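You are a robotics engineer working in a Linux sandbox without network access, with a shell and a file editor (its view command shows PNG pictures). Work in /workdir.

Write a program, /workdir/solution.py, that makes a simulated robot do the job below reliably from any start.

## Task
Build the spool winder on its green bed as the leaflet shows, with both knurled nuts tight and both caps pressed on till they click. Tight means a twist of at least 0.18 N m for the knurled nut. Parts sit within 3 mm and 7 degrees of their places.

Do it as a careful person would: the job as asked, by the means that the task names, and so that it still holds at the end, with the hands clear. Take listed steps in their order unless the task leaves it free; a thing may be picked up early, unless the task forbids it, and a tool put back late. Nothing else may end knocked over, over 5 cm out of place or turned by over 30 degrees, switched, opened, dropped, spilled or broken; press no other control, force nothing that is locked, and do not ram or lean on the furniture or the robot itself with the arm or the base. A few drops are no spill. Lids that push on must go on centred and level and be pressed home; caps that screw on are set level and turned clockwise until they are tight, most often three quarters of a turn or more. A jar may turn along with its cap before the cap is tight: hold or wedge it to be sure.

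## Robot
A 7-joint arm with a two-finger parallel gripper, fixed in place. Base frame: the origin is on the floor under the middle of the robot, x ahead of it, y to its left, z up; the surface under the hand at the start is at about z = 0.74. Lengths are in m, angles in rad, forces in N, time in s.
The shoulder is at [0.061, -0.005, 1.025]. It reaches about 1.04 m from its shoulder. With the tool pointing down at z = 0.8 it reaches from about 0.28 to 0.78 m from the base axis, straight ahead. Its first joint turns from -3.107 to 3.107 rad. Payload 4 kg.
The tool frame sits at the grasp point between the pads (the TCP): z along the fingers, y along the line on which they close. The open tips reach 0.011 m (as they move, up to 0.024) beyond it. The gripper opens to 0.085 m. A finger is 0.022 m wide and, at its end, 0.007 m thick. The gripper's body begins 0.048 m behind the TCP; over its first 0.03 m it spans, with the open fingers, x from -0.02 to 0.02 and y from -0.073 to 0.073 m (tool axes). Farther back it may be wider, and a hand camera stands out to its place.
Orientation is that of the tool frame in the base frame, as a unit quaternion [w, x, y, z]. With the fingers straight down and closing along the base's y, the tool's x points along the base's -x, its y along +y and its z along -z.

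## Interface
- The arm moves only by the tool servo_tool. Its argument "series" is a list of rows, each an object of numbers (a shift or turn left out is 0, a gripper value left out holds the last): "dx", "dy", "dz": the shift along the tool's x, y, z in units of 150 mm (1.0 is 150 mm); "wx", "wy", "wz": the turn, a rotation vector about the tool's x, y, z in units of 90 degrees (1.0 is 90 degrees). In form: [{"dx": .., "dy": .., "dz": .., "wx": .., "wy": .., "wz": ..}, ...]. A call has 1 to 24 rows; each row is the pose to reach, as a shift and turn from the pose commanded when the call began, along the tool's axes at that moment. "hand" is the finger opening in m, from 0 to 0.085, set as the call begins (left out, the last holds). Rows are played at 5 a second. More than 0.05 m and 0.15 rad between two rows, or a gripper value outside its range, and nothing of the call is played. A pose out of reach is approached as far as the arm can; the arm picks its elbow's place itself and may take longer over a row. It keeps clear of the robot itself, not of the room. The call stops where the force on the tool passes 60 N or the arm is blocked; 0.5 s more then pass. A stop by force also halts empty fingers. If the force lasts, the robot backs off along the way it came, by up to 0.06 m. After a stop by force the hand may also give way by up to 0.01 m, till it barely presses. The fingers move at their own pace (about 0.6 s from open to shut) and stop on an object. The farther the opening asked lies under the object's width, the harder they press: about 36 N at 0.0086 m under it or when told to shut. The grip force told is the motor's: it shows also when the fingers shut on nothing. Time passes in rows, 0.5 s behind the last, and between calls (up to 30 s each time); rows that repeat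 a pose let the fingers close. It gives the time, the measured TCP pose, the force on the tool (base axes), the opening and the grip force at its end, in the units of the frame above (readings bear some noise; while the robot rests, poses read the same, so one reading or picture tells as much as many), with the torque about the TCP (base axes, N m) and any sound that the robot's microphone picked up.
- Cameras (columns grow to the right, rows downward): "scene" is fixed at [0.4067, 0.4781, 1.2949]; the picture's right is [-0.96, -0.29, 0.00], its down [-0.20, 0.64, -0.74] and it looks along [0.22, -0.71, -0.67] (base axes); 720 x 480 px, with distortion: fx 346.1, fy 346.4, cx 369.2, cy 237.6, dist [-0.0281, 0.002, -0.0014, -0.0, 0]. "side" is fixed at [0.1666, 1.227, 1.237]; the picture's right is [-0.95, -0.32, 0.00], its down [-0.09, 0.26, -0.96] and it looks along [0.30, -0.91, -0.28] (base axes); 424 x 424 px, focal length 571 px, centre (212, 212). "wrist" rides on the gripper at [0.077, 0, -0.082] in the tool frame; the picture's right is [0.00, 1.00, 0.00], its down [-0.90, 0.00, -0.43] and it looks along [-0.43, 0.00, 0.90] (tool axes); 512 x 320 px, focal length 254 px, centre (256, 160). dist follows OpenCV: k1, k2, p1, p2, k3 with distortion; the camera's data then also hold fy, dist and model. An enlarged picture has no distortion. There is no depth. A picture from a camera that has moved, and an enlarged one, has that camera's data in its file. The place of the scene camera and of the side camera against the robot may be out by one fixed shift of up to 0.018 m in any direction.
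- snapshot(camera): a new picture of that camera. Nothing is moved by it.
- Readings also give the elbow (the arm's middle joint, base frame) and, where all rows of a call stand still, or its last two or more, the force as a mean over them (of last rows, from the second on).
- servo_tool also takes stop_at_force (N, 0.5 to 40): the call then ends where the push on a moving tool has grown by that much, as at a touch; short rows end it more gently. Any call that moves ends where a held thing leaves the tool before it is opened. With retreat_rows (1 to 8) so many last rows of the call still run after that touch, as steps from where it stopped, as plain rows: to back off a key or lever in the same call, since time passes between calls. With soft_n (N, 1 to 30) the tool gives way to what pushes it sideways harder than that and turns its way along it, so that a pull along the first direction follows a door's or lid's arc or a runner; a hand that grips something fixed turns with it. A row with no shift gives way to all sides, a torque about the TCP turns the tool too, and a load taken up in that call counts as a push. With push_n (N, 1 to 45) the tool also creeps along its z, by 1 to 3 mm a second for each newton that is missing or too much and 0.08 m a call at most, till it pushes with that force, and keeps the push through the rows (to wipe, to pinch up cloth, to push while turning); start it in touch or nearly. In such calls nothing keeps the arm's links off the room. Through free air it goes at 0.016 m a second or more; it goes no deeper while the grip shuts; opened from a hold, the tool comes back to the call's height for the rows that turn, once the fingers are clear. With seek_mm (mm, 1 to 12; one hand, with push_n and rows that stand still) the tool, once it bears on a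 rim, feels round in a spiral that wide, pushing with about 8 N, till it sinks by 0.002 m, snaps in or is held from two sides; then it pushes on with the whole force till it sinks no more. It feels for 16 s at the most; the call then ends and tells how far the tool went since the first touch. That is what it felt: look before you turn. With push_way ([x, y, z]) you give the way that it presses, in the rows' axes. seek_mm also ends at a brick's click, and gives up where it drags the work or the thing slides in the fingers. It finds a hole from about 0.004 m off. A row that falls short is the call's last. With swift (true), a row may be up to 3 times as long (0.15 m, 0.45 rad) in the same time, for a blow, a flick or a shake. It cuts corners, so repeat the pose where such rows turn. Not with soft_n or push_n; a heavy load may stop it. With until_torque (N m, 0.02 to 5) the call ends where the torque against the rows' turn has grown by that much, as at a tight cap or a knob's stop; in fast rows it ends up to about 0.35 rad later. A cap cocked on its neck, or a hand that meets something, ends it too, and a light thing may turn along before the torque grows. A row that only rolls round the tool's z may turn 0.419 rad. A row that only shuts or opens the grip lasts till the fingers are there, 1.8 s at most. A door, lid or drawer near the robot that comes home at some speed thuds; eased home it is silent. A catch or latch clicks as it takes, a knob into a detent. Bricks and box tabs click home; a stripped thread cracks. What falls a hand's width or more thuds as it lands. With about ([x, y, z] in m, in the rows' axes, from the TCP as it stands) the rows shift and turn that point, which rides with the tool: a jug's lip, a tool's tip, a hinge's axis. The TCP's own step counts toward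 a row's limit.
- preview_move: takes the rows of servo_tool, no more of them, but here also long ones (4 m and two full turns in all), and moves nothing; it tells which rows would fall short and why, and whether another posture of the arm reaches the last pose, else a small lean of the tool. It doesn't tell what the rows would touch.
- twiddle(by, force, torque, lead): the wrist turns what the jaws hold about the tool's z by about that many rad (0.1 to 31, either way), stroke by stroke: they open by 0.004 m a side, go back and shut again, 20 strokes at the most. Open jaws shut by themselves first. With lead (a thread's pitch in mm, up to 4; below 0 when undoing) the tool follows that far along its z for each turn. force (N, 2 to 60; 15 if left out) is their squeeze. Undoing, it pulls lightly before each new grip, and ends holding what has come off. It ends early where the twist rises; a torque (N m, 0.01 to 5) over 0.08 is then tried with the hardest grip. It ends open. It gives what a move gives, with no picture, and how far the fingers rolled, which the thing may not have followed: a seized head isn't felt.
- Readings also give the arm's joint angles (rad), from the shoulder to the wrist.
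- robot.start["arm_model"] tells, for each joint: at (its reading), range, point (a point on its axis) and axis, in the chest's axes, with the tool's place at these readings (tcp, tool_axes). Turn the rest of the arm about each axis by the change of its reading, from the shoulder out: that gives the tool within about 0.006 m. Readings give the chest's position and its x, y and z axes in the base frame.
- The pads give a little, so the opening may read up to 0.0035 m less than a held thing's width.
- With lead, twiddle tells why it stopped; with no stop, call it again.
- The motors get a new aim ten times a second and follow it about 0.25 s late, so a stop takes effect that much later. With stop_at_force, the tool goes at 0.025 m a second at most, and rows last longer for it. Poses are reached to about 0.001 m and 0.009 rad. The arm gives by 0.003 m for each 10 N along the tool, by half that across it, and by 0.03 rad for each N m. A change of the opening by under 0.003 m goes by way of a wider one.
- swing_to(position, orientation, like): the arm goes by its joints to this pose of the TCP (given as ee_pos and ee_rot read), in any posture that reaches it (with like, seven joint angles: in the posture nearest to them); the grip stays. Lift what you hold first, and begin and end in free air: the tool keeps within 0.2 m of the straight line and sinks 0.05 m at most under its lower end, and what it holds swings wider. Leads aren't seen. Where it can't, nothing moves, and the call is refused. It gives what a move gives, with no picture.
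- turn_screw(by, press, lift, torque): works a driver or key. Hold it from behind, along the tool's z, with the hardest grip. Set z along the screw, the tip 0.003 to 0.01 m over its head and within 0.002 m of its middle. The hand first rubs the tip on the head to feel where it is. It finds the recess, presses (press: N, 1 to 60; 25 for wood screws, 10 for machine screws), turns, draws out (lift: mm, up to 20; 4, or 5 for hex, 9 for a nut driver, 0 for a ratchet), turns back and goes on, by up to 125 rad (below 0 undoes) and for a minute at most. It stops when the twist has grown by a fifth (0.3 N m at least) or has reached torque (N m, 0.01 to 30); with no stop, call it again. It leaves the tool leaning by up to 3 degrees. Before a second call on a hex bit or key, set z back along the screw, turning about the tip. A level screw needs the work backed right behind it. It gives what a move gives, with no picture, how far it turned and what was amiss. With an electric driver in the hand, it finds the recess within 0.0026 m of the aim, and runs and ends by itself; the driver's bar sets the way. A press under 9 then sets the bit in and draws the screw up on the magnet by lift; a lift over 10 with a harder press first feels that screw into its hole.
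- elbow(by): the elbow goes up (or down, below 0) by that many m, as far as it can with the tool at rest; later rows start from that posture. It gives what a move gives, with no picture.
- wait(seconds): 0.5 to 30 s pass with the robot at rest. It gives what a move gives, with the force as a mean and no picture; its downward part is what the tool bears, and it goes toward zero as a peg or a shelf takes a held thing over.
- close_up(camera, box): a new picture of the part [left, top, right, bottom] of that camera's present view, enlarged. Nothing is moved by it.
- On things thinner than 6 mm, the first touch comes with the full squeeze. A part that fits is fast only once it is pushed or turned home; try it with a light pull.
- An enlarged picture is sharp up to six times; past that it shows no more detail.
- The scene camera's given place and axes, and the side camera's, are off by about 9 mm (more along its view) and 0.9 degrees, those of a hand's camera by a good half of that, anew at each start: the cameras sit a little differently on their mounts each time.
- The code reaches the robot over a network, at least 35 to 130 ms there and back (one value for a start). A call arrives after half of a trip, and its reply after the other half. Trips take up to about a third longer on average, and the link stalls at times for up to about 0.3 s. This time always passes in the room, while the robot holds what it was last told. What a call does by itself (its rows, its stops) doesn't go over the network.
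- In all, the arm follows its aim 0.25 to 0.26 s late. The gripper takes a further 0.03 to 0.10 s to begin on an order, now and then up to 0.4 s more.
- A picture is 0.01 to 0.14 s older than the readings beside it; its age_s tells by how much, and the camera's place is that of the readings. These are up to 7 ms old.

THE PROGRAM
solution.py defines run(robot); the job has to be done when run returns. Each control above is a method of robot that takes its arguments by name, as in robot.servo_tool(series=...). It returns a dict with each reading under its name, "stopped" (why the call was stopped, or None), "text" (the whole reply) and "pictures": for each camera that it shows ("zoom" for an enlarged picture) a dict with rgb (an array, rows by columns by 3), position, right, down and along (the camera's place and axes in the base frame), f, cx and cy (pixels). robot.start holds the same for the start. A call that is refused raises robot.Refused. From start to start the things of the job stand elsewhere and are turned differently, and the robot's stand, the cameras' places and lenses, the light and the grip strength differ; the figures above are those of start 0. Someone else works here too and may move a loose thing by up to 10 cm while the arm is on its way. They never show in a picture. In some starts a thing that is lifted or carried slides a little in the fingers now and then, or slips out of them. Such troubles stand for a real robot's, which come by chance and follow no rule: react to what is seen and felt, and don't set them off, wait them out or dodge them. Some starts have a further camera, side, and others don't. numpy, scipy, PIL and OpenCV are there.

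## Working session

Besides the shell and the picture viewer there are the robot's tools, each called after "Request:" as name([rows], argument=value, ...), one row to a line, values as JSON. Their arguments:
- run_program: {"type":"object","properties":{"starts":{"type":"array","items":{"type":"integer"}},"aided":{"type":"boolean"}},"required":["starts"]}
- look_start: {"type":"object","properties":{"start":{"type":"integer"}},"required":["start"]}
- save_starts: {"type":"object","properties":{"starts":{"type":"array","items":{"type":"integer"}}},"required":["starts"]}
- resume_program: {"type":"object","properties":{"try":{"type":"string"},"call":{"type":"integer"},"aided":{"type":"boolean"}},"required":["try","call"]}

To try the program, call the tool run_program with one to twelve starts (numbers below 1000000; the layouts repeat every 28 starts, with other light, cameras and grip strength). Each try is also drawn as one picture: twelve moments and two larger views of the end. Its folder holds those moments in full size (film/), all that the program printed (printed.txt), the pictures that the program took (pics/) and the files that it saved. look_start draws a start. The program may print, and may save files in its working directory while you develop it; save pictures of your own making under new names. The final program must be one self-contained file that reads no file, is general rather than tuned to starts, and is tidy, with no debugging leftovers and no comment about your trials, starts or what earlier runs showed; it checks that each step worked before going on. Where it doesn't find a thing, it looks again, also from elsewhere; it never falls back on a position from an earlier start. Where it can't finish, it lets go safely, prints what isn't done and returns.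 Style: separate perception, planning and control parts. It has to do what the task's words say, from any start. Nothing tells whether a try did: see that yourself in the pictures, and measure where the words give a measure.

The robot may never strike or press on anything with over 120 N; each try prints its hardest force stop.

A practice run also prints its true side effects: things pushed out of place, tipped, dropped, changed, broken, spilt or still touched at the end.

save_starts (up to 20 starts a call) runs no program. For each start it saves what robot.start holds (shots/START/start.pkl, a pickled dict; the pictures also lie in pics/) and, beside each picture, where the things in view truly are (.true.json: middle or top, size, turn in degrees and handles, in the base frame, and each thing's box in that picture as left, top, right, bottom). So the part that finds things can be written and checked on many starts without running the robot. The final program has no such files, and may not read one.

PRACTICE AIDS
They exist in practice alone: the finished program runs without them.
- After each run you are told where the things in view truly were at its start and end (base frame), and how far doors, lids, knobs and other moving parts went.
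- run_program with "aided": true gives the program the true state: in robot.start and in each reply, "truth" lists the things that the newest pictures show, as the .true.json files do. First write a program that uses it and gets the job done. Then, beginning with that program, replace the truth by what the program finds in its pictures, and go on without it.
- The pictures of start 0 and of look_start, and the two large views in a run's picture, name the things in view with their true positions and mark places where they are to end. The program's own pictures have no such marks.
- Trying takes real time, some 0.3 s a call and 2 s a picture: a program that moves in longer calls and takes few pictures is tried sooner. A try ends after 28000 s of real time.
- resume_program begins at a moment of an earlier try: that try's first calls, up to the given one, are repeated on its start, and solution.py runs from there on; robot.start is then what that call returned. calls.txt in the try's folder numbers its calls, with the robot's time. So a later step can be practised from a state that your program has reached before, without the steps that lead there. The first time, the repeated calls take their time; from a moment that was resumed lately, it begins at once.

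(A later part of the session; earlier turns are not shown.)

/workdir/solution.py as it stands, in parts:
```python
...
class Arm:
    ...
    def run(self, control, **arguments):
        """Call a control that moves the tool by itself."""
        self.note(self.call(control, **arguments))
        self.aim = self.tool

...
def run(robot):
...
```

View /workdir/runs/046_start184/film.png

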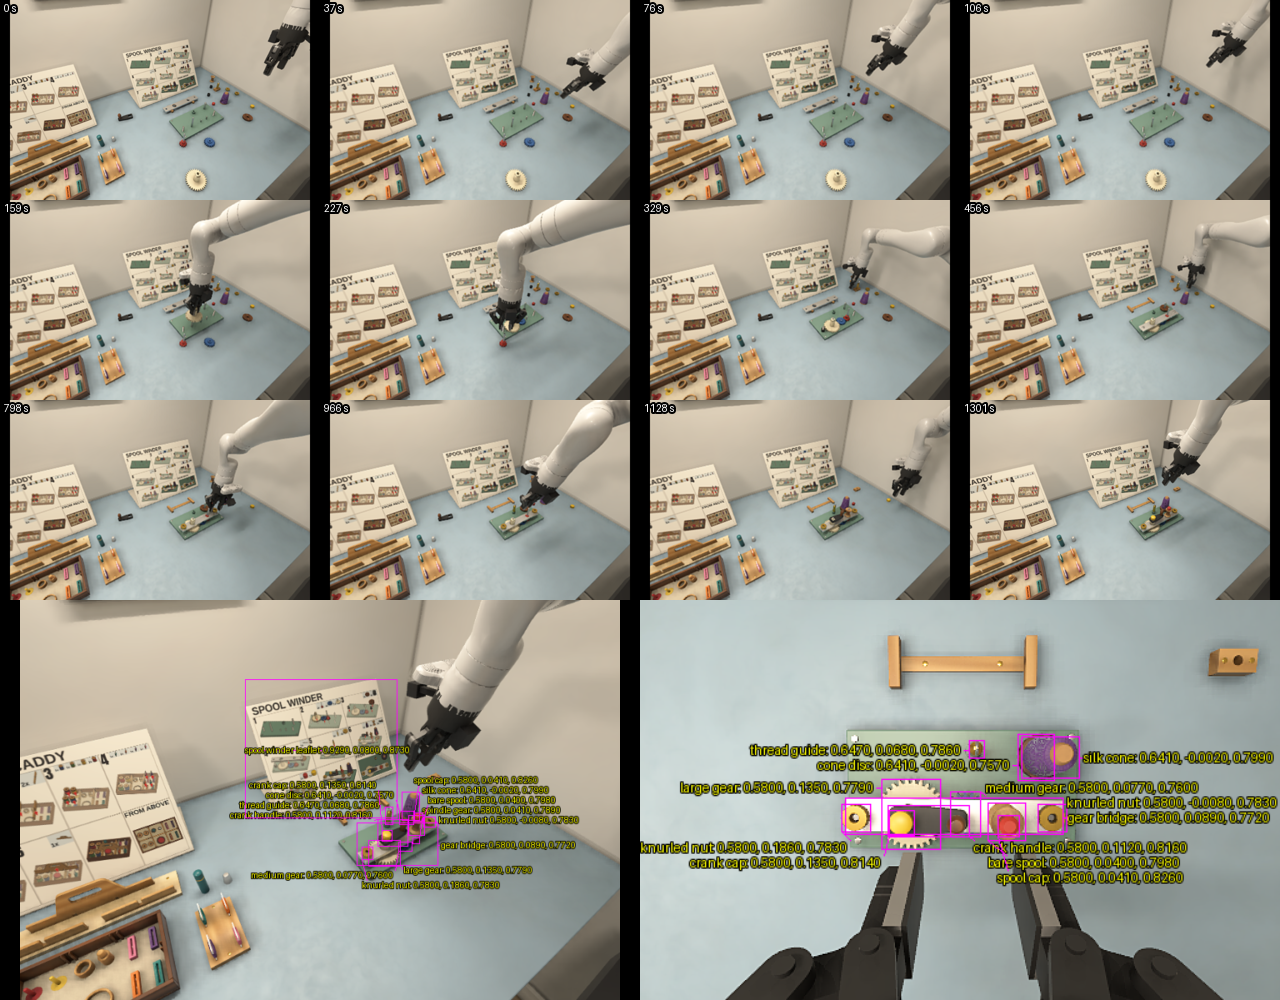

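```bash
cd /workdir; ls runs/046_start184 runs/046_start184/film; ls runs/046_start184/pics | tail -8; tail -5 runs/046_start184/calls.txt | cut -c1-400; grep -c . runs/046_start184/calls.txt; ls dev
```

```text
runs/046_start184:
calls.txt
film
film.png
pics
printed.txt
solution.py

runs/046_start184/film:
00_0s.png
01_37s.png
02_76s.png
03_106s.png
04_159s.png
05_227s.png
06_329s.png
07_456s.png
08_798s.png
09_966s.png
10_1128s.png
11_1301s.png
592_zoom.json
592_zoom.png
601_zoom.json
601_zoom.png
604_zoom.json
604_zoom.png
607_zoom.json
607_zoom.png
553 1292.1 s close_up
554 1295.1 s servo_tool
555 1296.9 s servo_tool
556 1298.4 s servo_tool
557 1300.8 s servo_tool
557
bedfit0.py
bedfit1.py
build.sh
cal8.npy
check.py
data.py
devtools.py
dims.py
drag_test.py
drop_run.py
ed.py
exp.sh
final_028.py
held_test.py
lib0.py
mont.py
nut_exp.py
plan_all.py
plan_fallen.py
rect.py
res.sh
resume.pkl
resume_run.py
room_run.py
studies.py
study_test.py
summ.sh
t1.py
tab.py
tab2.py
turn_run.py
```

```bash
cd /workdir; cmp solution.py runs/046_start184/solution.py && echo same_file; grep -n -i "click\|snap\|torque\|TIGHT" solution.py | cut -c1-170; python3 - <<'E'
from PIL import Image
ims=[]
for s in (183,184):
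    import glob
    for f in sorted(glob.glob(f'runs/046_start{s}/film/*.png'))[-6:-3]+sorted(glob.glob(f'runs/046_start{s}/film/*.png'))[-1:]:
        im=Image.open(f); print(f,im.size)
E
```

```text
same_file
367:        """Its grips, and for a squat part one on its ends, each also for tight places, with their costs."""
2246:        arm.play(poses + poses[-1:], stop_at_force=12, until_torque=0.5)
2288:    TIGHT, TIGHTENING = 0.21, 0.28       # N m: the twist that a nut has to bear, and the most that is asked for
2294:        self.tight = False
2305:        clicked = self.arm.sounds.count("snap") > self.arm.sounds.count("pop")
2306:        return {"slide": True, "screw": self.tight, "press": clicked}[self.seat.fastening]
2366:        raise Trouble("it does not click")
2369:        """Turn the nut onto its stud in one long stroke, try it with a light pull, and tighten it."""
2382:                return self.tighten()
2386:    def tighten(self):
2387:        """Run down a nut that is on its thread till the twist has twice shown it to be tight."""
2390:        torque = float(np.clip(self.LEVER * arm.reply["grip_force"], self.TIGHT, self.TIGHTENING))
2394:            arm.run("twiddle", by=2.5 if rises else 31, force=15, torque=torque, lead=self.PITCH)
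2400:                self.tight = rises > 1 or self.resists(grip)
2401:            if self.tight:
2403:        raise Trouble("it does not get tight")
2417:        """Whether the nut bears the twist that counts as tight."""
2422:        start, lack = arm.aim, self.TIGHT - arm.twist
2424:            arm.play([start.turned(-0.025 * k) for k in range(1, 13)], until_torque=max(lack, 0.02))
2425:        return lack <= 0 or arm.said("the torque grew")
2507:            self.fitter.tighten()
runs/046_start183/film/06_300s.png (640, 400)
runs/046_start183/film/07_377s.png (640, 400)
runs/046_start183/film/08_628s.png (640, 400)
runs/046_start183/film/11_1154s.png (640, 400)
runs/046_start184/film/06_329s.png (640, 400)
runs/046_start184/film/07_456s.png (640, 400)
runs/046_start184/film/08_798s.png (640, 400)
runs/046_start184/film/11_1301s.png (640, 400)
```

```bash
cd /workdir; ls runs/046_start184/pics | wc -l; ls runs/046_start184/pics | grep png | tr '\n' ' '; echo; grep -n twiddle runs/046_start18[34]/calls.txt
```

```text
286
000_scene.png 000_side.png 000_wrist.png 006_zoom.png 010_zoom.png 011_zoom.png 015_zoom.png 016_zoom.png 020_zoom.png 021_zoom.png 025_zoom.png 026_zoom.png 029_zoom.png 031_zoom.png 034_zoom.png 035_zoom.png 036_zoom.png 037_zoom.png 038_zoom.png 039_zoom.png 040_zoom.png 041_zoom.png 042_zoom.png 044_zoom.png 045_zoom.png 046_zoom.png 047_zoom.png 050_zoom.png 051_zoom.png 052_zoom.png 053_zoom.png 054_zoom.png 055_zoom.png 056_zoom.png 058_zoom.png 059_zoom.png 062_zoom.png 063_zoom.png 065_zoom.png 066_zoom.png 067_zoom.png 069_zoom.png 071_zoom.png 072_zoom.png 075_zoom.png 078_zoom.png 080_zoom.png 081_zoom.png 084_zoom.png 087_zoom.png 089_zoom.png 092_zoom.png 096_zoom.png 098_zoom.png 101_zoom.png 107_zoom.png 112_zoom.png 116_zoom.png 120_zoom.png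 129_zoom.png 133_zoom.png 137_zoom.png 143_zoom.png 147_zoom.png 158_zoom.png 162_zoom.png 167_zoom.png 171_zoom.png 176_zoom.png 187_zoom.png 191_zoom.png 195_zoom.png 198_zoom.png 204_zoom.png 212_zoom.png 217_zoom.png 222_zoom.png 227_zoom.png 231_zoom.png 243_zoom.png 248_zoom.png 252_zoom.png 254_zoom.png 258_zoom.png 266_zoom.png 269_zoom.png 274_zoom.png 277_zoom.png 280_zoom.png 289_zoom.png 292_zoom.png 296_zoom.png 298_zoom.png 303_zoom.png 339_zoom.png 343_zoom.png 347_zoom.png 350_zoom.png 355_zoom.png 391_zoom.png 394_zoom.png 398_zoom.png 403_zoom.png 406_zoom.png 413_zoom.png 416_zoom.png 422_zoom.png 426_zoom.png 428_zoom.png 435_zoom.png 446_zoom.png 451_zoom.png 455_zoom.png 459_zoom.png 463_zoom.png 473_zoom.png 478_zoom.png 482_zoom.png 487_zoom.png 490_zoom.png 499_zoom.png 502_zoom.png 506_zoom.png 513_zoom.png 519_zoom.png 521_zoom.png 528_zoom.png 531_zoom.png 535_zoom.png 539_zoom.png 545_zoom.png 556_zoom.png 560_zoom.png 565_zoom.png 568_zoom.png 576_zoom.png 581_zoom.png 585_zoom.png 589_zoom.png 592_zoom.png 601_zoom.png 604_zoom.png 607_zoom.png 
runs/046_start183/calls.txt:275:275 528.8 s twiddle
runs/046_start183/calls.txt:279:279 593.7 s twiddle
runs/046_start183/calls.txt:286:286 627.7 s twiddle
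runs/046_start183/calls.txt:293:293 648.6 s twiddle
runs/046_start183/calls.txt:327:327 762.9 s twiddle
runs/046_start183/calls.txt:331:331 828.8 s twiddle
runs/046_start183/calls.txt:335:335 875.0 s twiddle
runs/046_start184/calls.txt:276:276 545.5 s twiddle
runs/046_start184/calls.txt:280:280 612.0 s twiddle
runs/046_start184/calls.txt:286:286 677.8 s twiddle
runs/046_start184/calls.txt:324:324 798.1 s twiddle
runs/046_start184/calls.txt:329:329 866.9 s twiddle
runs/046_start184/calls.txt:334:334 916.8 s twiddle
```

```bash
cd /workdir; python3 - <<'E'
from PIL import Image, ImageDraw
import glob
fs=[f'runs/046_start184/pics/{n}_zoom.png' for n in (222,227,231,243,248,252,254,258)]
import os
l183=sorted(glob.glob('runs/046_start183/pics/*_zoom.png'))
fs+= [f for f in l183 if 215<=int(os.path.basename(f)[:3])<=262][:8]
W,H=384,240
m=Image.new('RGB',(W*4,H*4))
for i,f in enumerate(fs):
    im=Image.open(f).convert('RGB'); im.thumbnail((W,H))
    ImageDraw.Draw(im).text((4,4),f[14:17]+' '+os.path.basename(f)[:3],fill=(255,0,0))
    m.paste(im,(i%4*W,i//4*H))
m.save('/tmp/spacer_check.png')
E
sed -n 2283,2430p solution.py
```

```text
# ---------------------------------------------------------------------------

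class Fitter:
    """Slides, screws or presses the held part onto a seat, where its foot is to stand at the height `floor`."""

    TIGHT, TIGHTENING = 0.21, 0.28       # N m: the twist that a nut has to bear, and the most that is asked for
    LEVER = 0.0115                       # the twist that the pads hand on to a nut for each N of their squeeze
    PITCH = 1.25

    def __init__(self, arm, seat, spot):
        self.arm, self.seat, self.spot = arm, seat, spot
        self.tight = False
        arm.sounds.clear()

    @property
    def height(self):
        """How far the held part stands over its seat, in mm."""
        return (self.arm.load.p[2] - self.spot[2]) / MM

    @property
    def fast(self):
        """Whether the part has been fastened as its seat asks."""
        clicked = self.arm.sounds.count("snap") > self.arm.sounds.count("pop")
        return {"slide": True, "screw": self.tight, "press": clicked}[self.seat.fastening]

    def fit(self):
        {"slide": self.slide_on, "screw": self.screw_on, "press": self.press_on}[self.seat.fastening]()

    def lower(self, force=6):
        """Lower the held part until it bears on something, and tell its height then."""
        self.arm.feel(-(self.height + 2.5) * MM * UP, force, 0.003)
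        self.arm.check_grip()
        return self.height

    def push(self, poses, force, **options):
        """Pass through those poses while pushing straight down."""
        return self.arm.play(poses, push_n=force, push_way=(-self.arm.aim.R[2]).tolist(), **options)

    def seek(self):
        """Feel round for the pin under the held part."""
        self.push([self.arm.aim] * 3, 8, seek_mm=4)

    def probe(self):
        """Set the held part down on points in rings round its seat, till it sinks."""
        arm, rim = self.arm, self.height
        for radius, count in ((1.6, 6), (3.0, 12)):
            for bearing in 2 * np.pi * np.arange(count) / count:
                point = self.spot + (radius * about_z(bearing)[:, 0] + (rim + 3) * UP) * MM
                above = arm.tool.shifted(point - arm.load.p)
                arm.move(arm.aim.shifted(3 * MM * UP), above)
                arm.settle(above, arm.hold.pose.p)
                if self.lower() < rim - 2.5:
                    return

    def wiggle(self, angle):
        """Turn the held part to and fro under a light push."""
        arm = self.arm
        self.push([arm.aim.turned(angle * np.sin(phase), arm.load.p) for phase in np.linspace(0, 2 * np.pi, 21)[1:]], 5)

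    def slide_on(self):
        seat = self.seat
        rim = 6 if seat.key else seat.entry - seat.z - 4
        for attempt in range(6):
            if self.lower(8 if attempt else 6) < 2:
                return
            if attempt in (2, 4) and seat.kind.symmetry:
                self.wiggle(seat.kind.play)
            elif attempt == 3 and self.height > rim:
                self.probe()
            elif attempt in (1, 3):
                self.seek()
        if self.height > rim:
            raise Trouble("it does not go on")

    def press_on(self):
        for attempt in range(3):
            if self.lower() > 3 and self.lower(8) > 3:
                (self.probe if attempt == 1 and self.height > 4.5 else self.seek)()
            for force in (14, 20):
                if not self.fast and self.height < 4.5:
                    self.push([self.arm.aim] * 5, force)
            if self.fast:
                return
        raise Trouble("it does not click")

    def screw_on(self):
        """Turn the nut onto its stud in one long stroke, try it with a light pull, and tighten it."""
        arm = self.arm
        for attempt in range(3):
            self.lower()
            if attempt:
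                self.seek()
            start = arm.aim
            self.push([arm.aim] * 4, 4)
            for _ in range(2):
                self.push([arm.aim.turned(-0.15 * k, arm.load.p) for k in range(1, 16)], 4)
            caught = not arm.feel(0.004 * UP, 4, 0.001)
            arm.check_grip()
            if caught:
                return self.tighten()
            arm.move(arm.aim.shifted(0.004 * UP), start.shifted(0.008 * UP))
        raise Trouble("its thread does not catch")

    def tighten(self):
        """Run down a nut that is on its thread till the twist has twice shown it to be tight."""
        arm, grip = self.arm, self.arm.hold.grip
        height, rises = float(np.clip(self.height, 0, 8)), 0
        torque = float(np.clip(self.LEVER * arm.reply["grip_force"], self.TIGHT, self.TIGHTENING))
        arm.ease()
        for _ in range(8):
            self.centre(grip, height)
            arm.run("twiddle", by=2.5 if rises else 31, force=15, torque=torque, lead=self.PITCH)
            if arm.said("shut on nothing"):
                raise Trouble("it came off its stud")
            height = float(np.clip(self.height, 0, height))
            if arm.said("twist at the wrist rose"):
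                height, rises = 0.0, rises + 1
                self.tight = rises > 1 or self.resists(grip)
            if self.tight:
                return
        raise Trouble("it does not get tight")

    def centre(self, grip, height):
        """Set the open fingers upright round a nut at that height on its stud."""
        arm = self.arm
        arm.grip(grip.approach)
        arm.unwind(2.0)
        tcp = self.spot + ((height + grip.floor) * MM + tip_reach(grip.width * MM)) * UP
        goal = Pose(tcp, tool_axes(heading_of(arm.tool)))
        arm.move(goal, stop_at_force=8)
        arm.settle(goal)
        arm.hold.pose = goal.inverse() @ Pose(self.spot + height * MM * UP)

    def resists(self, grip):
        """Whether the nut bears the twist that counts as tight."""
        arm = self.arm
        self.centre(grip, 0.0)
        arm.grip(0)
        arm.check_grip()
        start, lack = arm.aim, self.TIGHT - arm.twist
        if lack > 0:
            arm.play([start.turned(-0.025 * k) for k in range(1, 13)], until_torque=max(lack, 0.02))
        return lack <= 0 or arm.said("the torque grew")


# ---------------------------------------------------------------------------
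# The job
# ---------------------------------------------------------------------------
```

View /tmp/spacer_check.png

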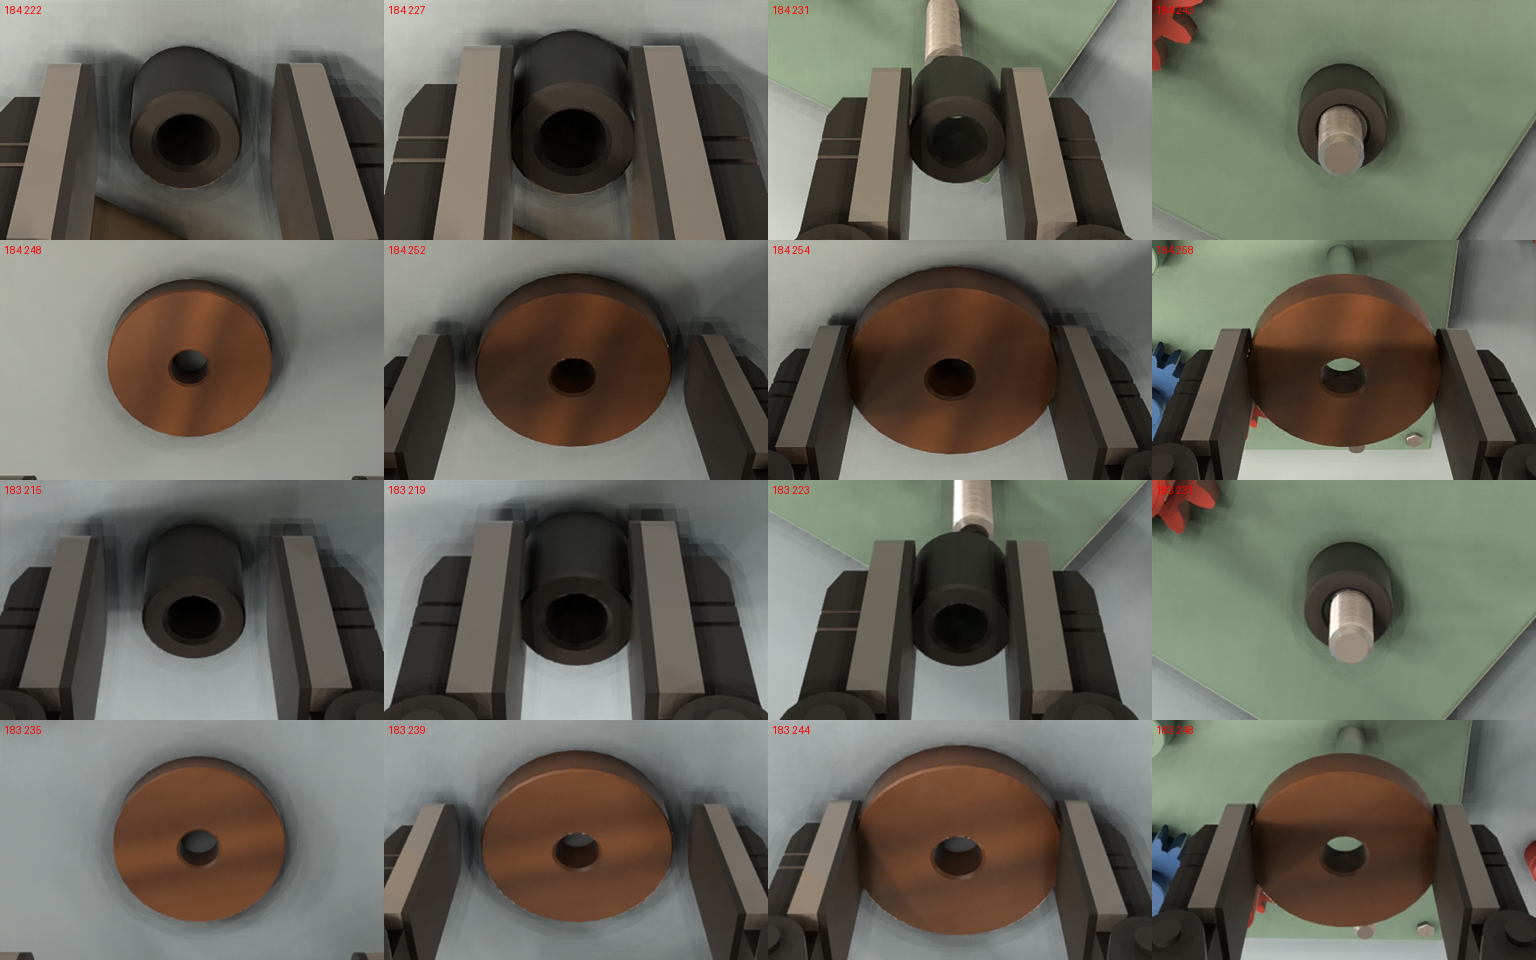

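```bash
cd /workdir; grep -n -B8 -A2 "not in the fingers" solution.py | cut -c1-140; cat > /tmp/mm.py <<'E'
from PIL import Image, ImageDraw
import glob, os, sys
def sheet(run, lo, hi, out, cols=10, W=160, H=100):
    l=[f for f in sorted(glob.glob(f'runs/{run}/pics/*_zoom.png')) if lo<=int(os.path.basename(f)[:3])<=hi]
    rows=(len(l)+cols-1)//cols
    m=Image.new('RGB',(W*cols,H*rows))
    for i,f in enumerate(l):
        im=Image.open(f).convert('RGB'); im.thumbnail((W,H))
        ImageDraw.Draw(im).text((2,2),run[-3:]+' '+os.path.basename(f)[:3],fill=(255,0,0))
        m.paste(im,(i%cols*W,i//cols*H))
    return m
parts=[sheet('046_start184',195,214,0),sheet('046_start173',240,345,0),sheet('046_start178',120,200,0),sheet('046_start176',270,350,0)]
m=Image.new('RGB',(1600,sum(p.height for p in parts)));y=0
for p in parts: m.paste(p,(0,y)); y+=p.height
m.save('/tmp/ev1.png'); print(m.size)
parts=[sheet('046_start175',470,680,0),sheet('046_start179',390,520,0)]
m=Image.new('RGB',(1600,sum(p.height for p in parts)));y=0
for p in parts: m.paste(p,(0,y)); y+=p.height
m.save('/tmp/ev2.png'); print(m.size)
E
python3 /tmp/mm.py
```

```text
1789-        return self.tool @ self.hold.pose
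1790-
1791-    @property
1792-    def holds(self):
1793-        return self.hold is not None and abs(self.opening / MM + 1 - self.hold.grip.width) < 4.5
1794-
1795-    def check_grip(self):
1796-        if self.hold is not None and not self.holds:
1797:            raise Trouble("it is not in the fingers")
1798-
1799-    def can_travel(self, space, goal):
(1600, 700)
(1600, 800)
```

View /tmp/ev1.png

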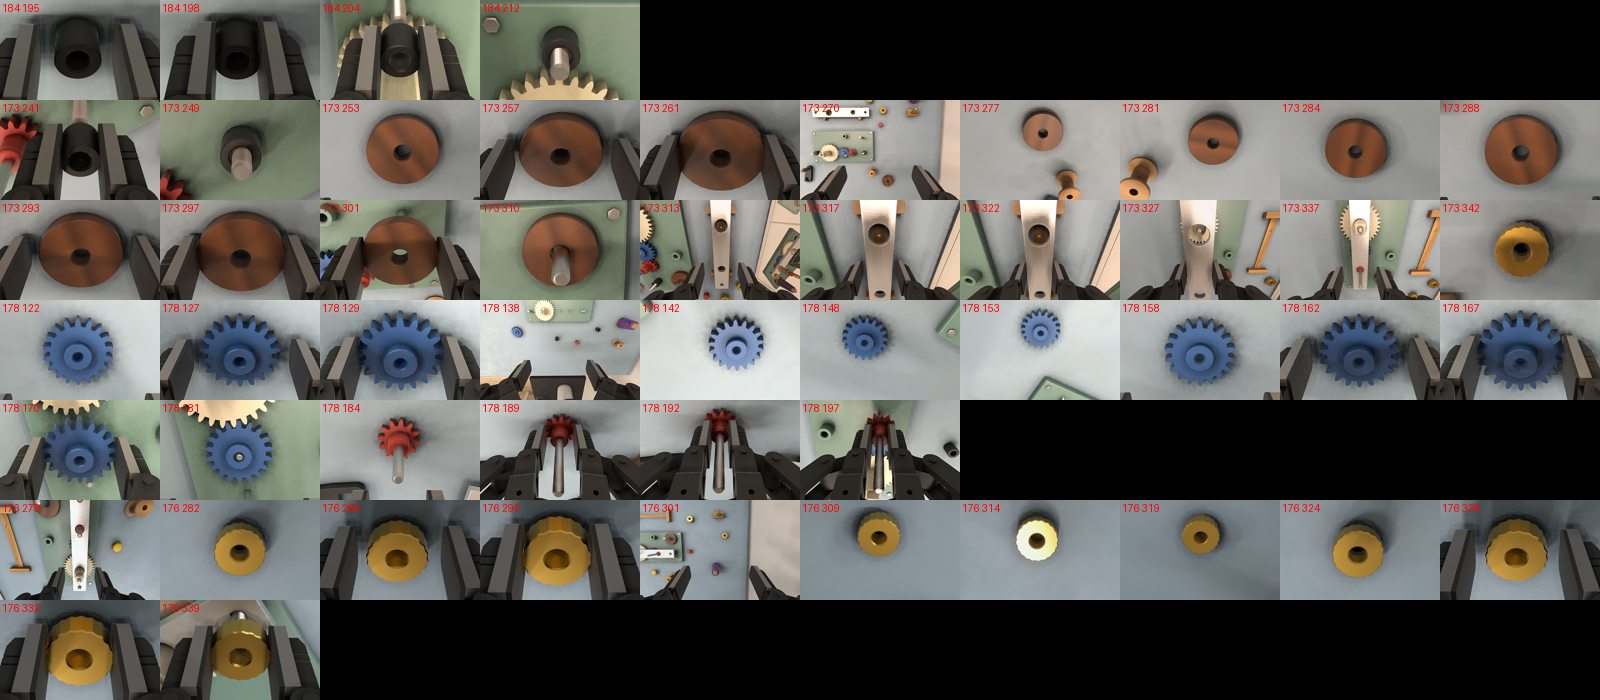

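View /tmp/ev2.png

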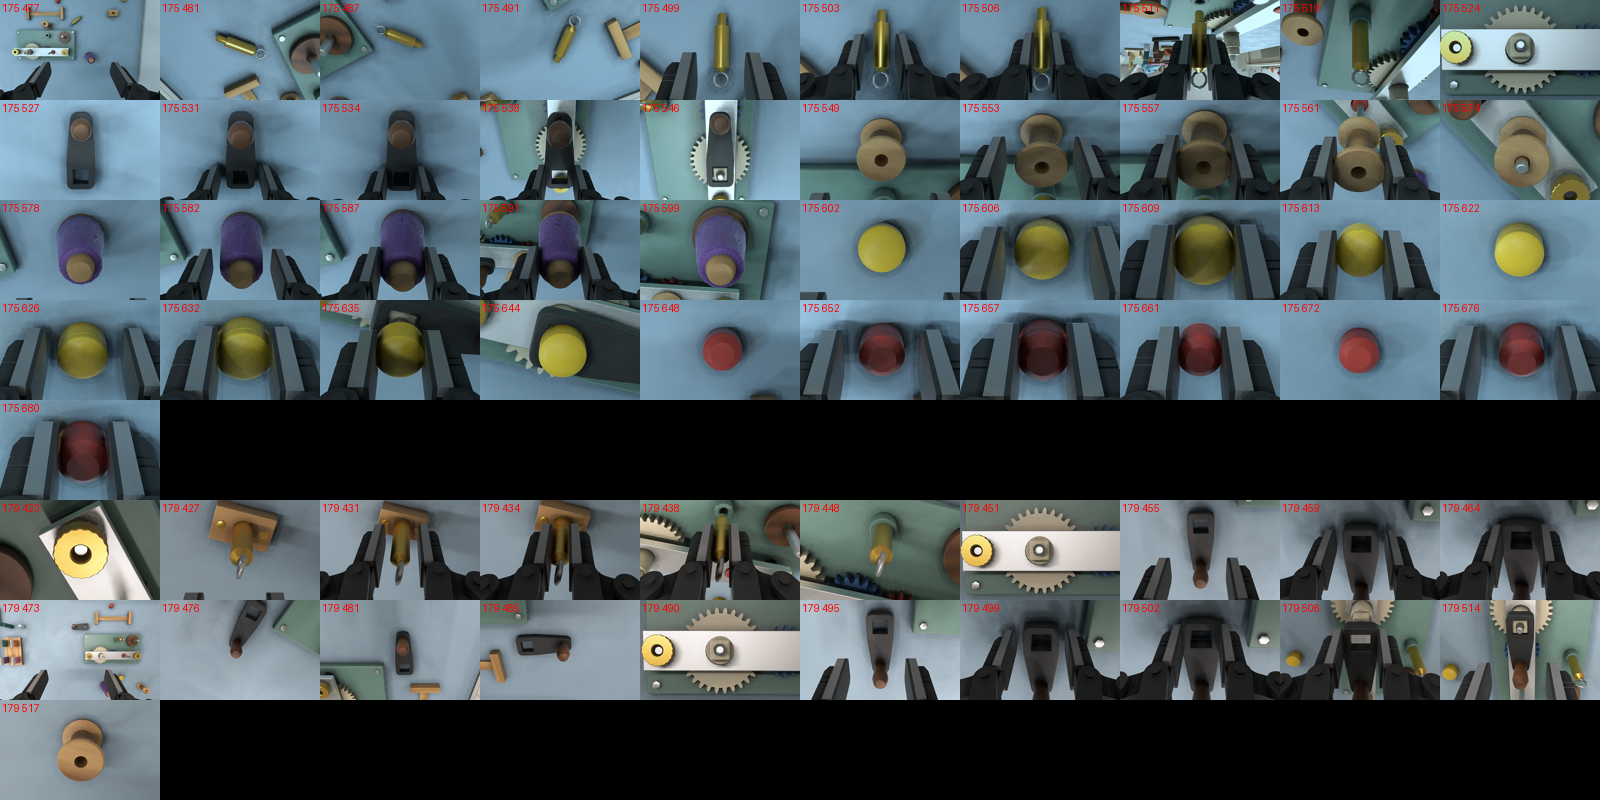

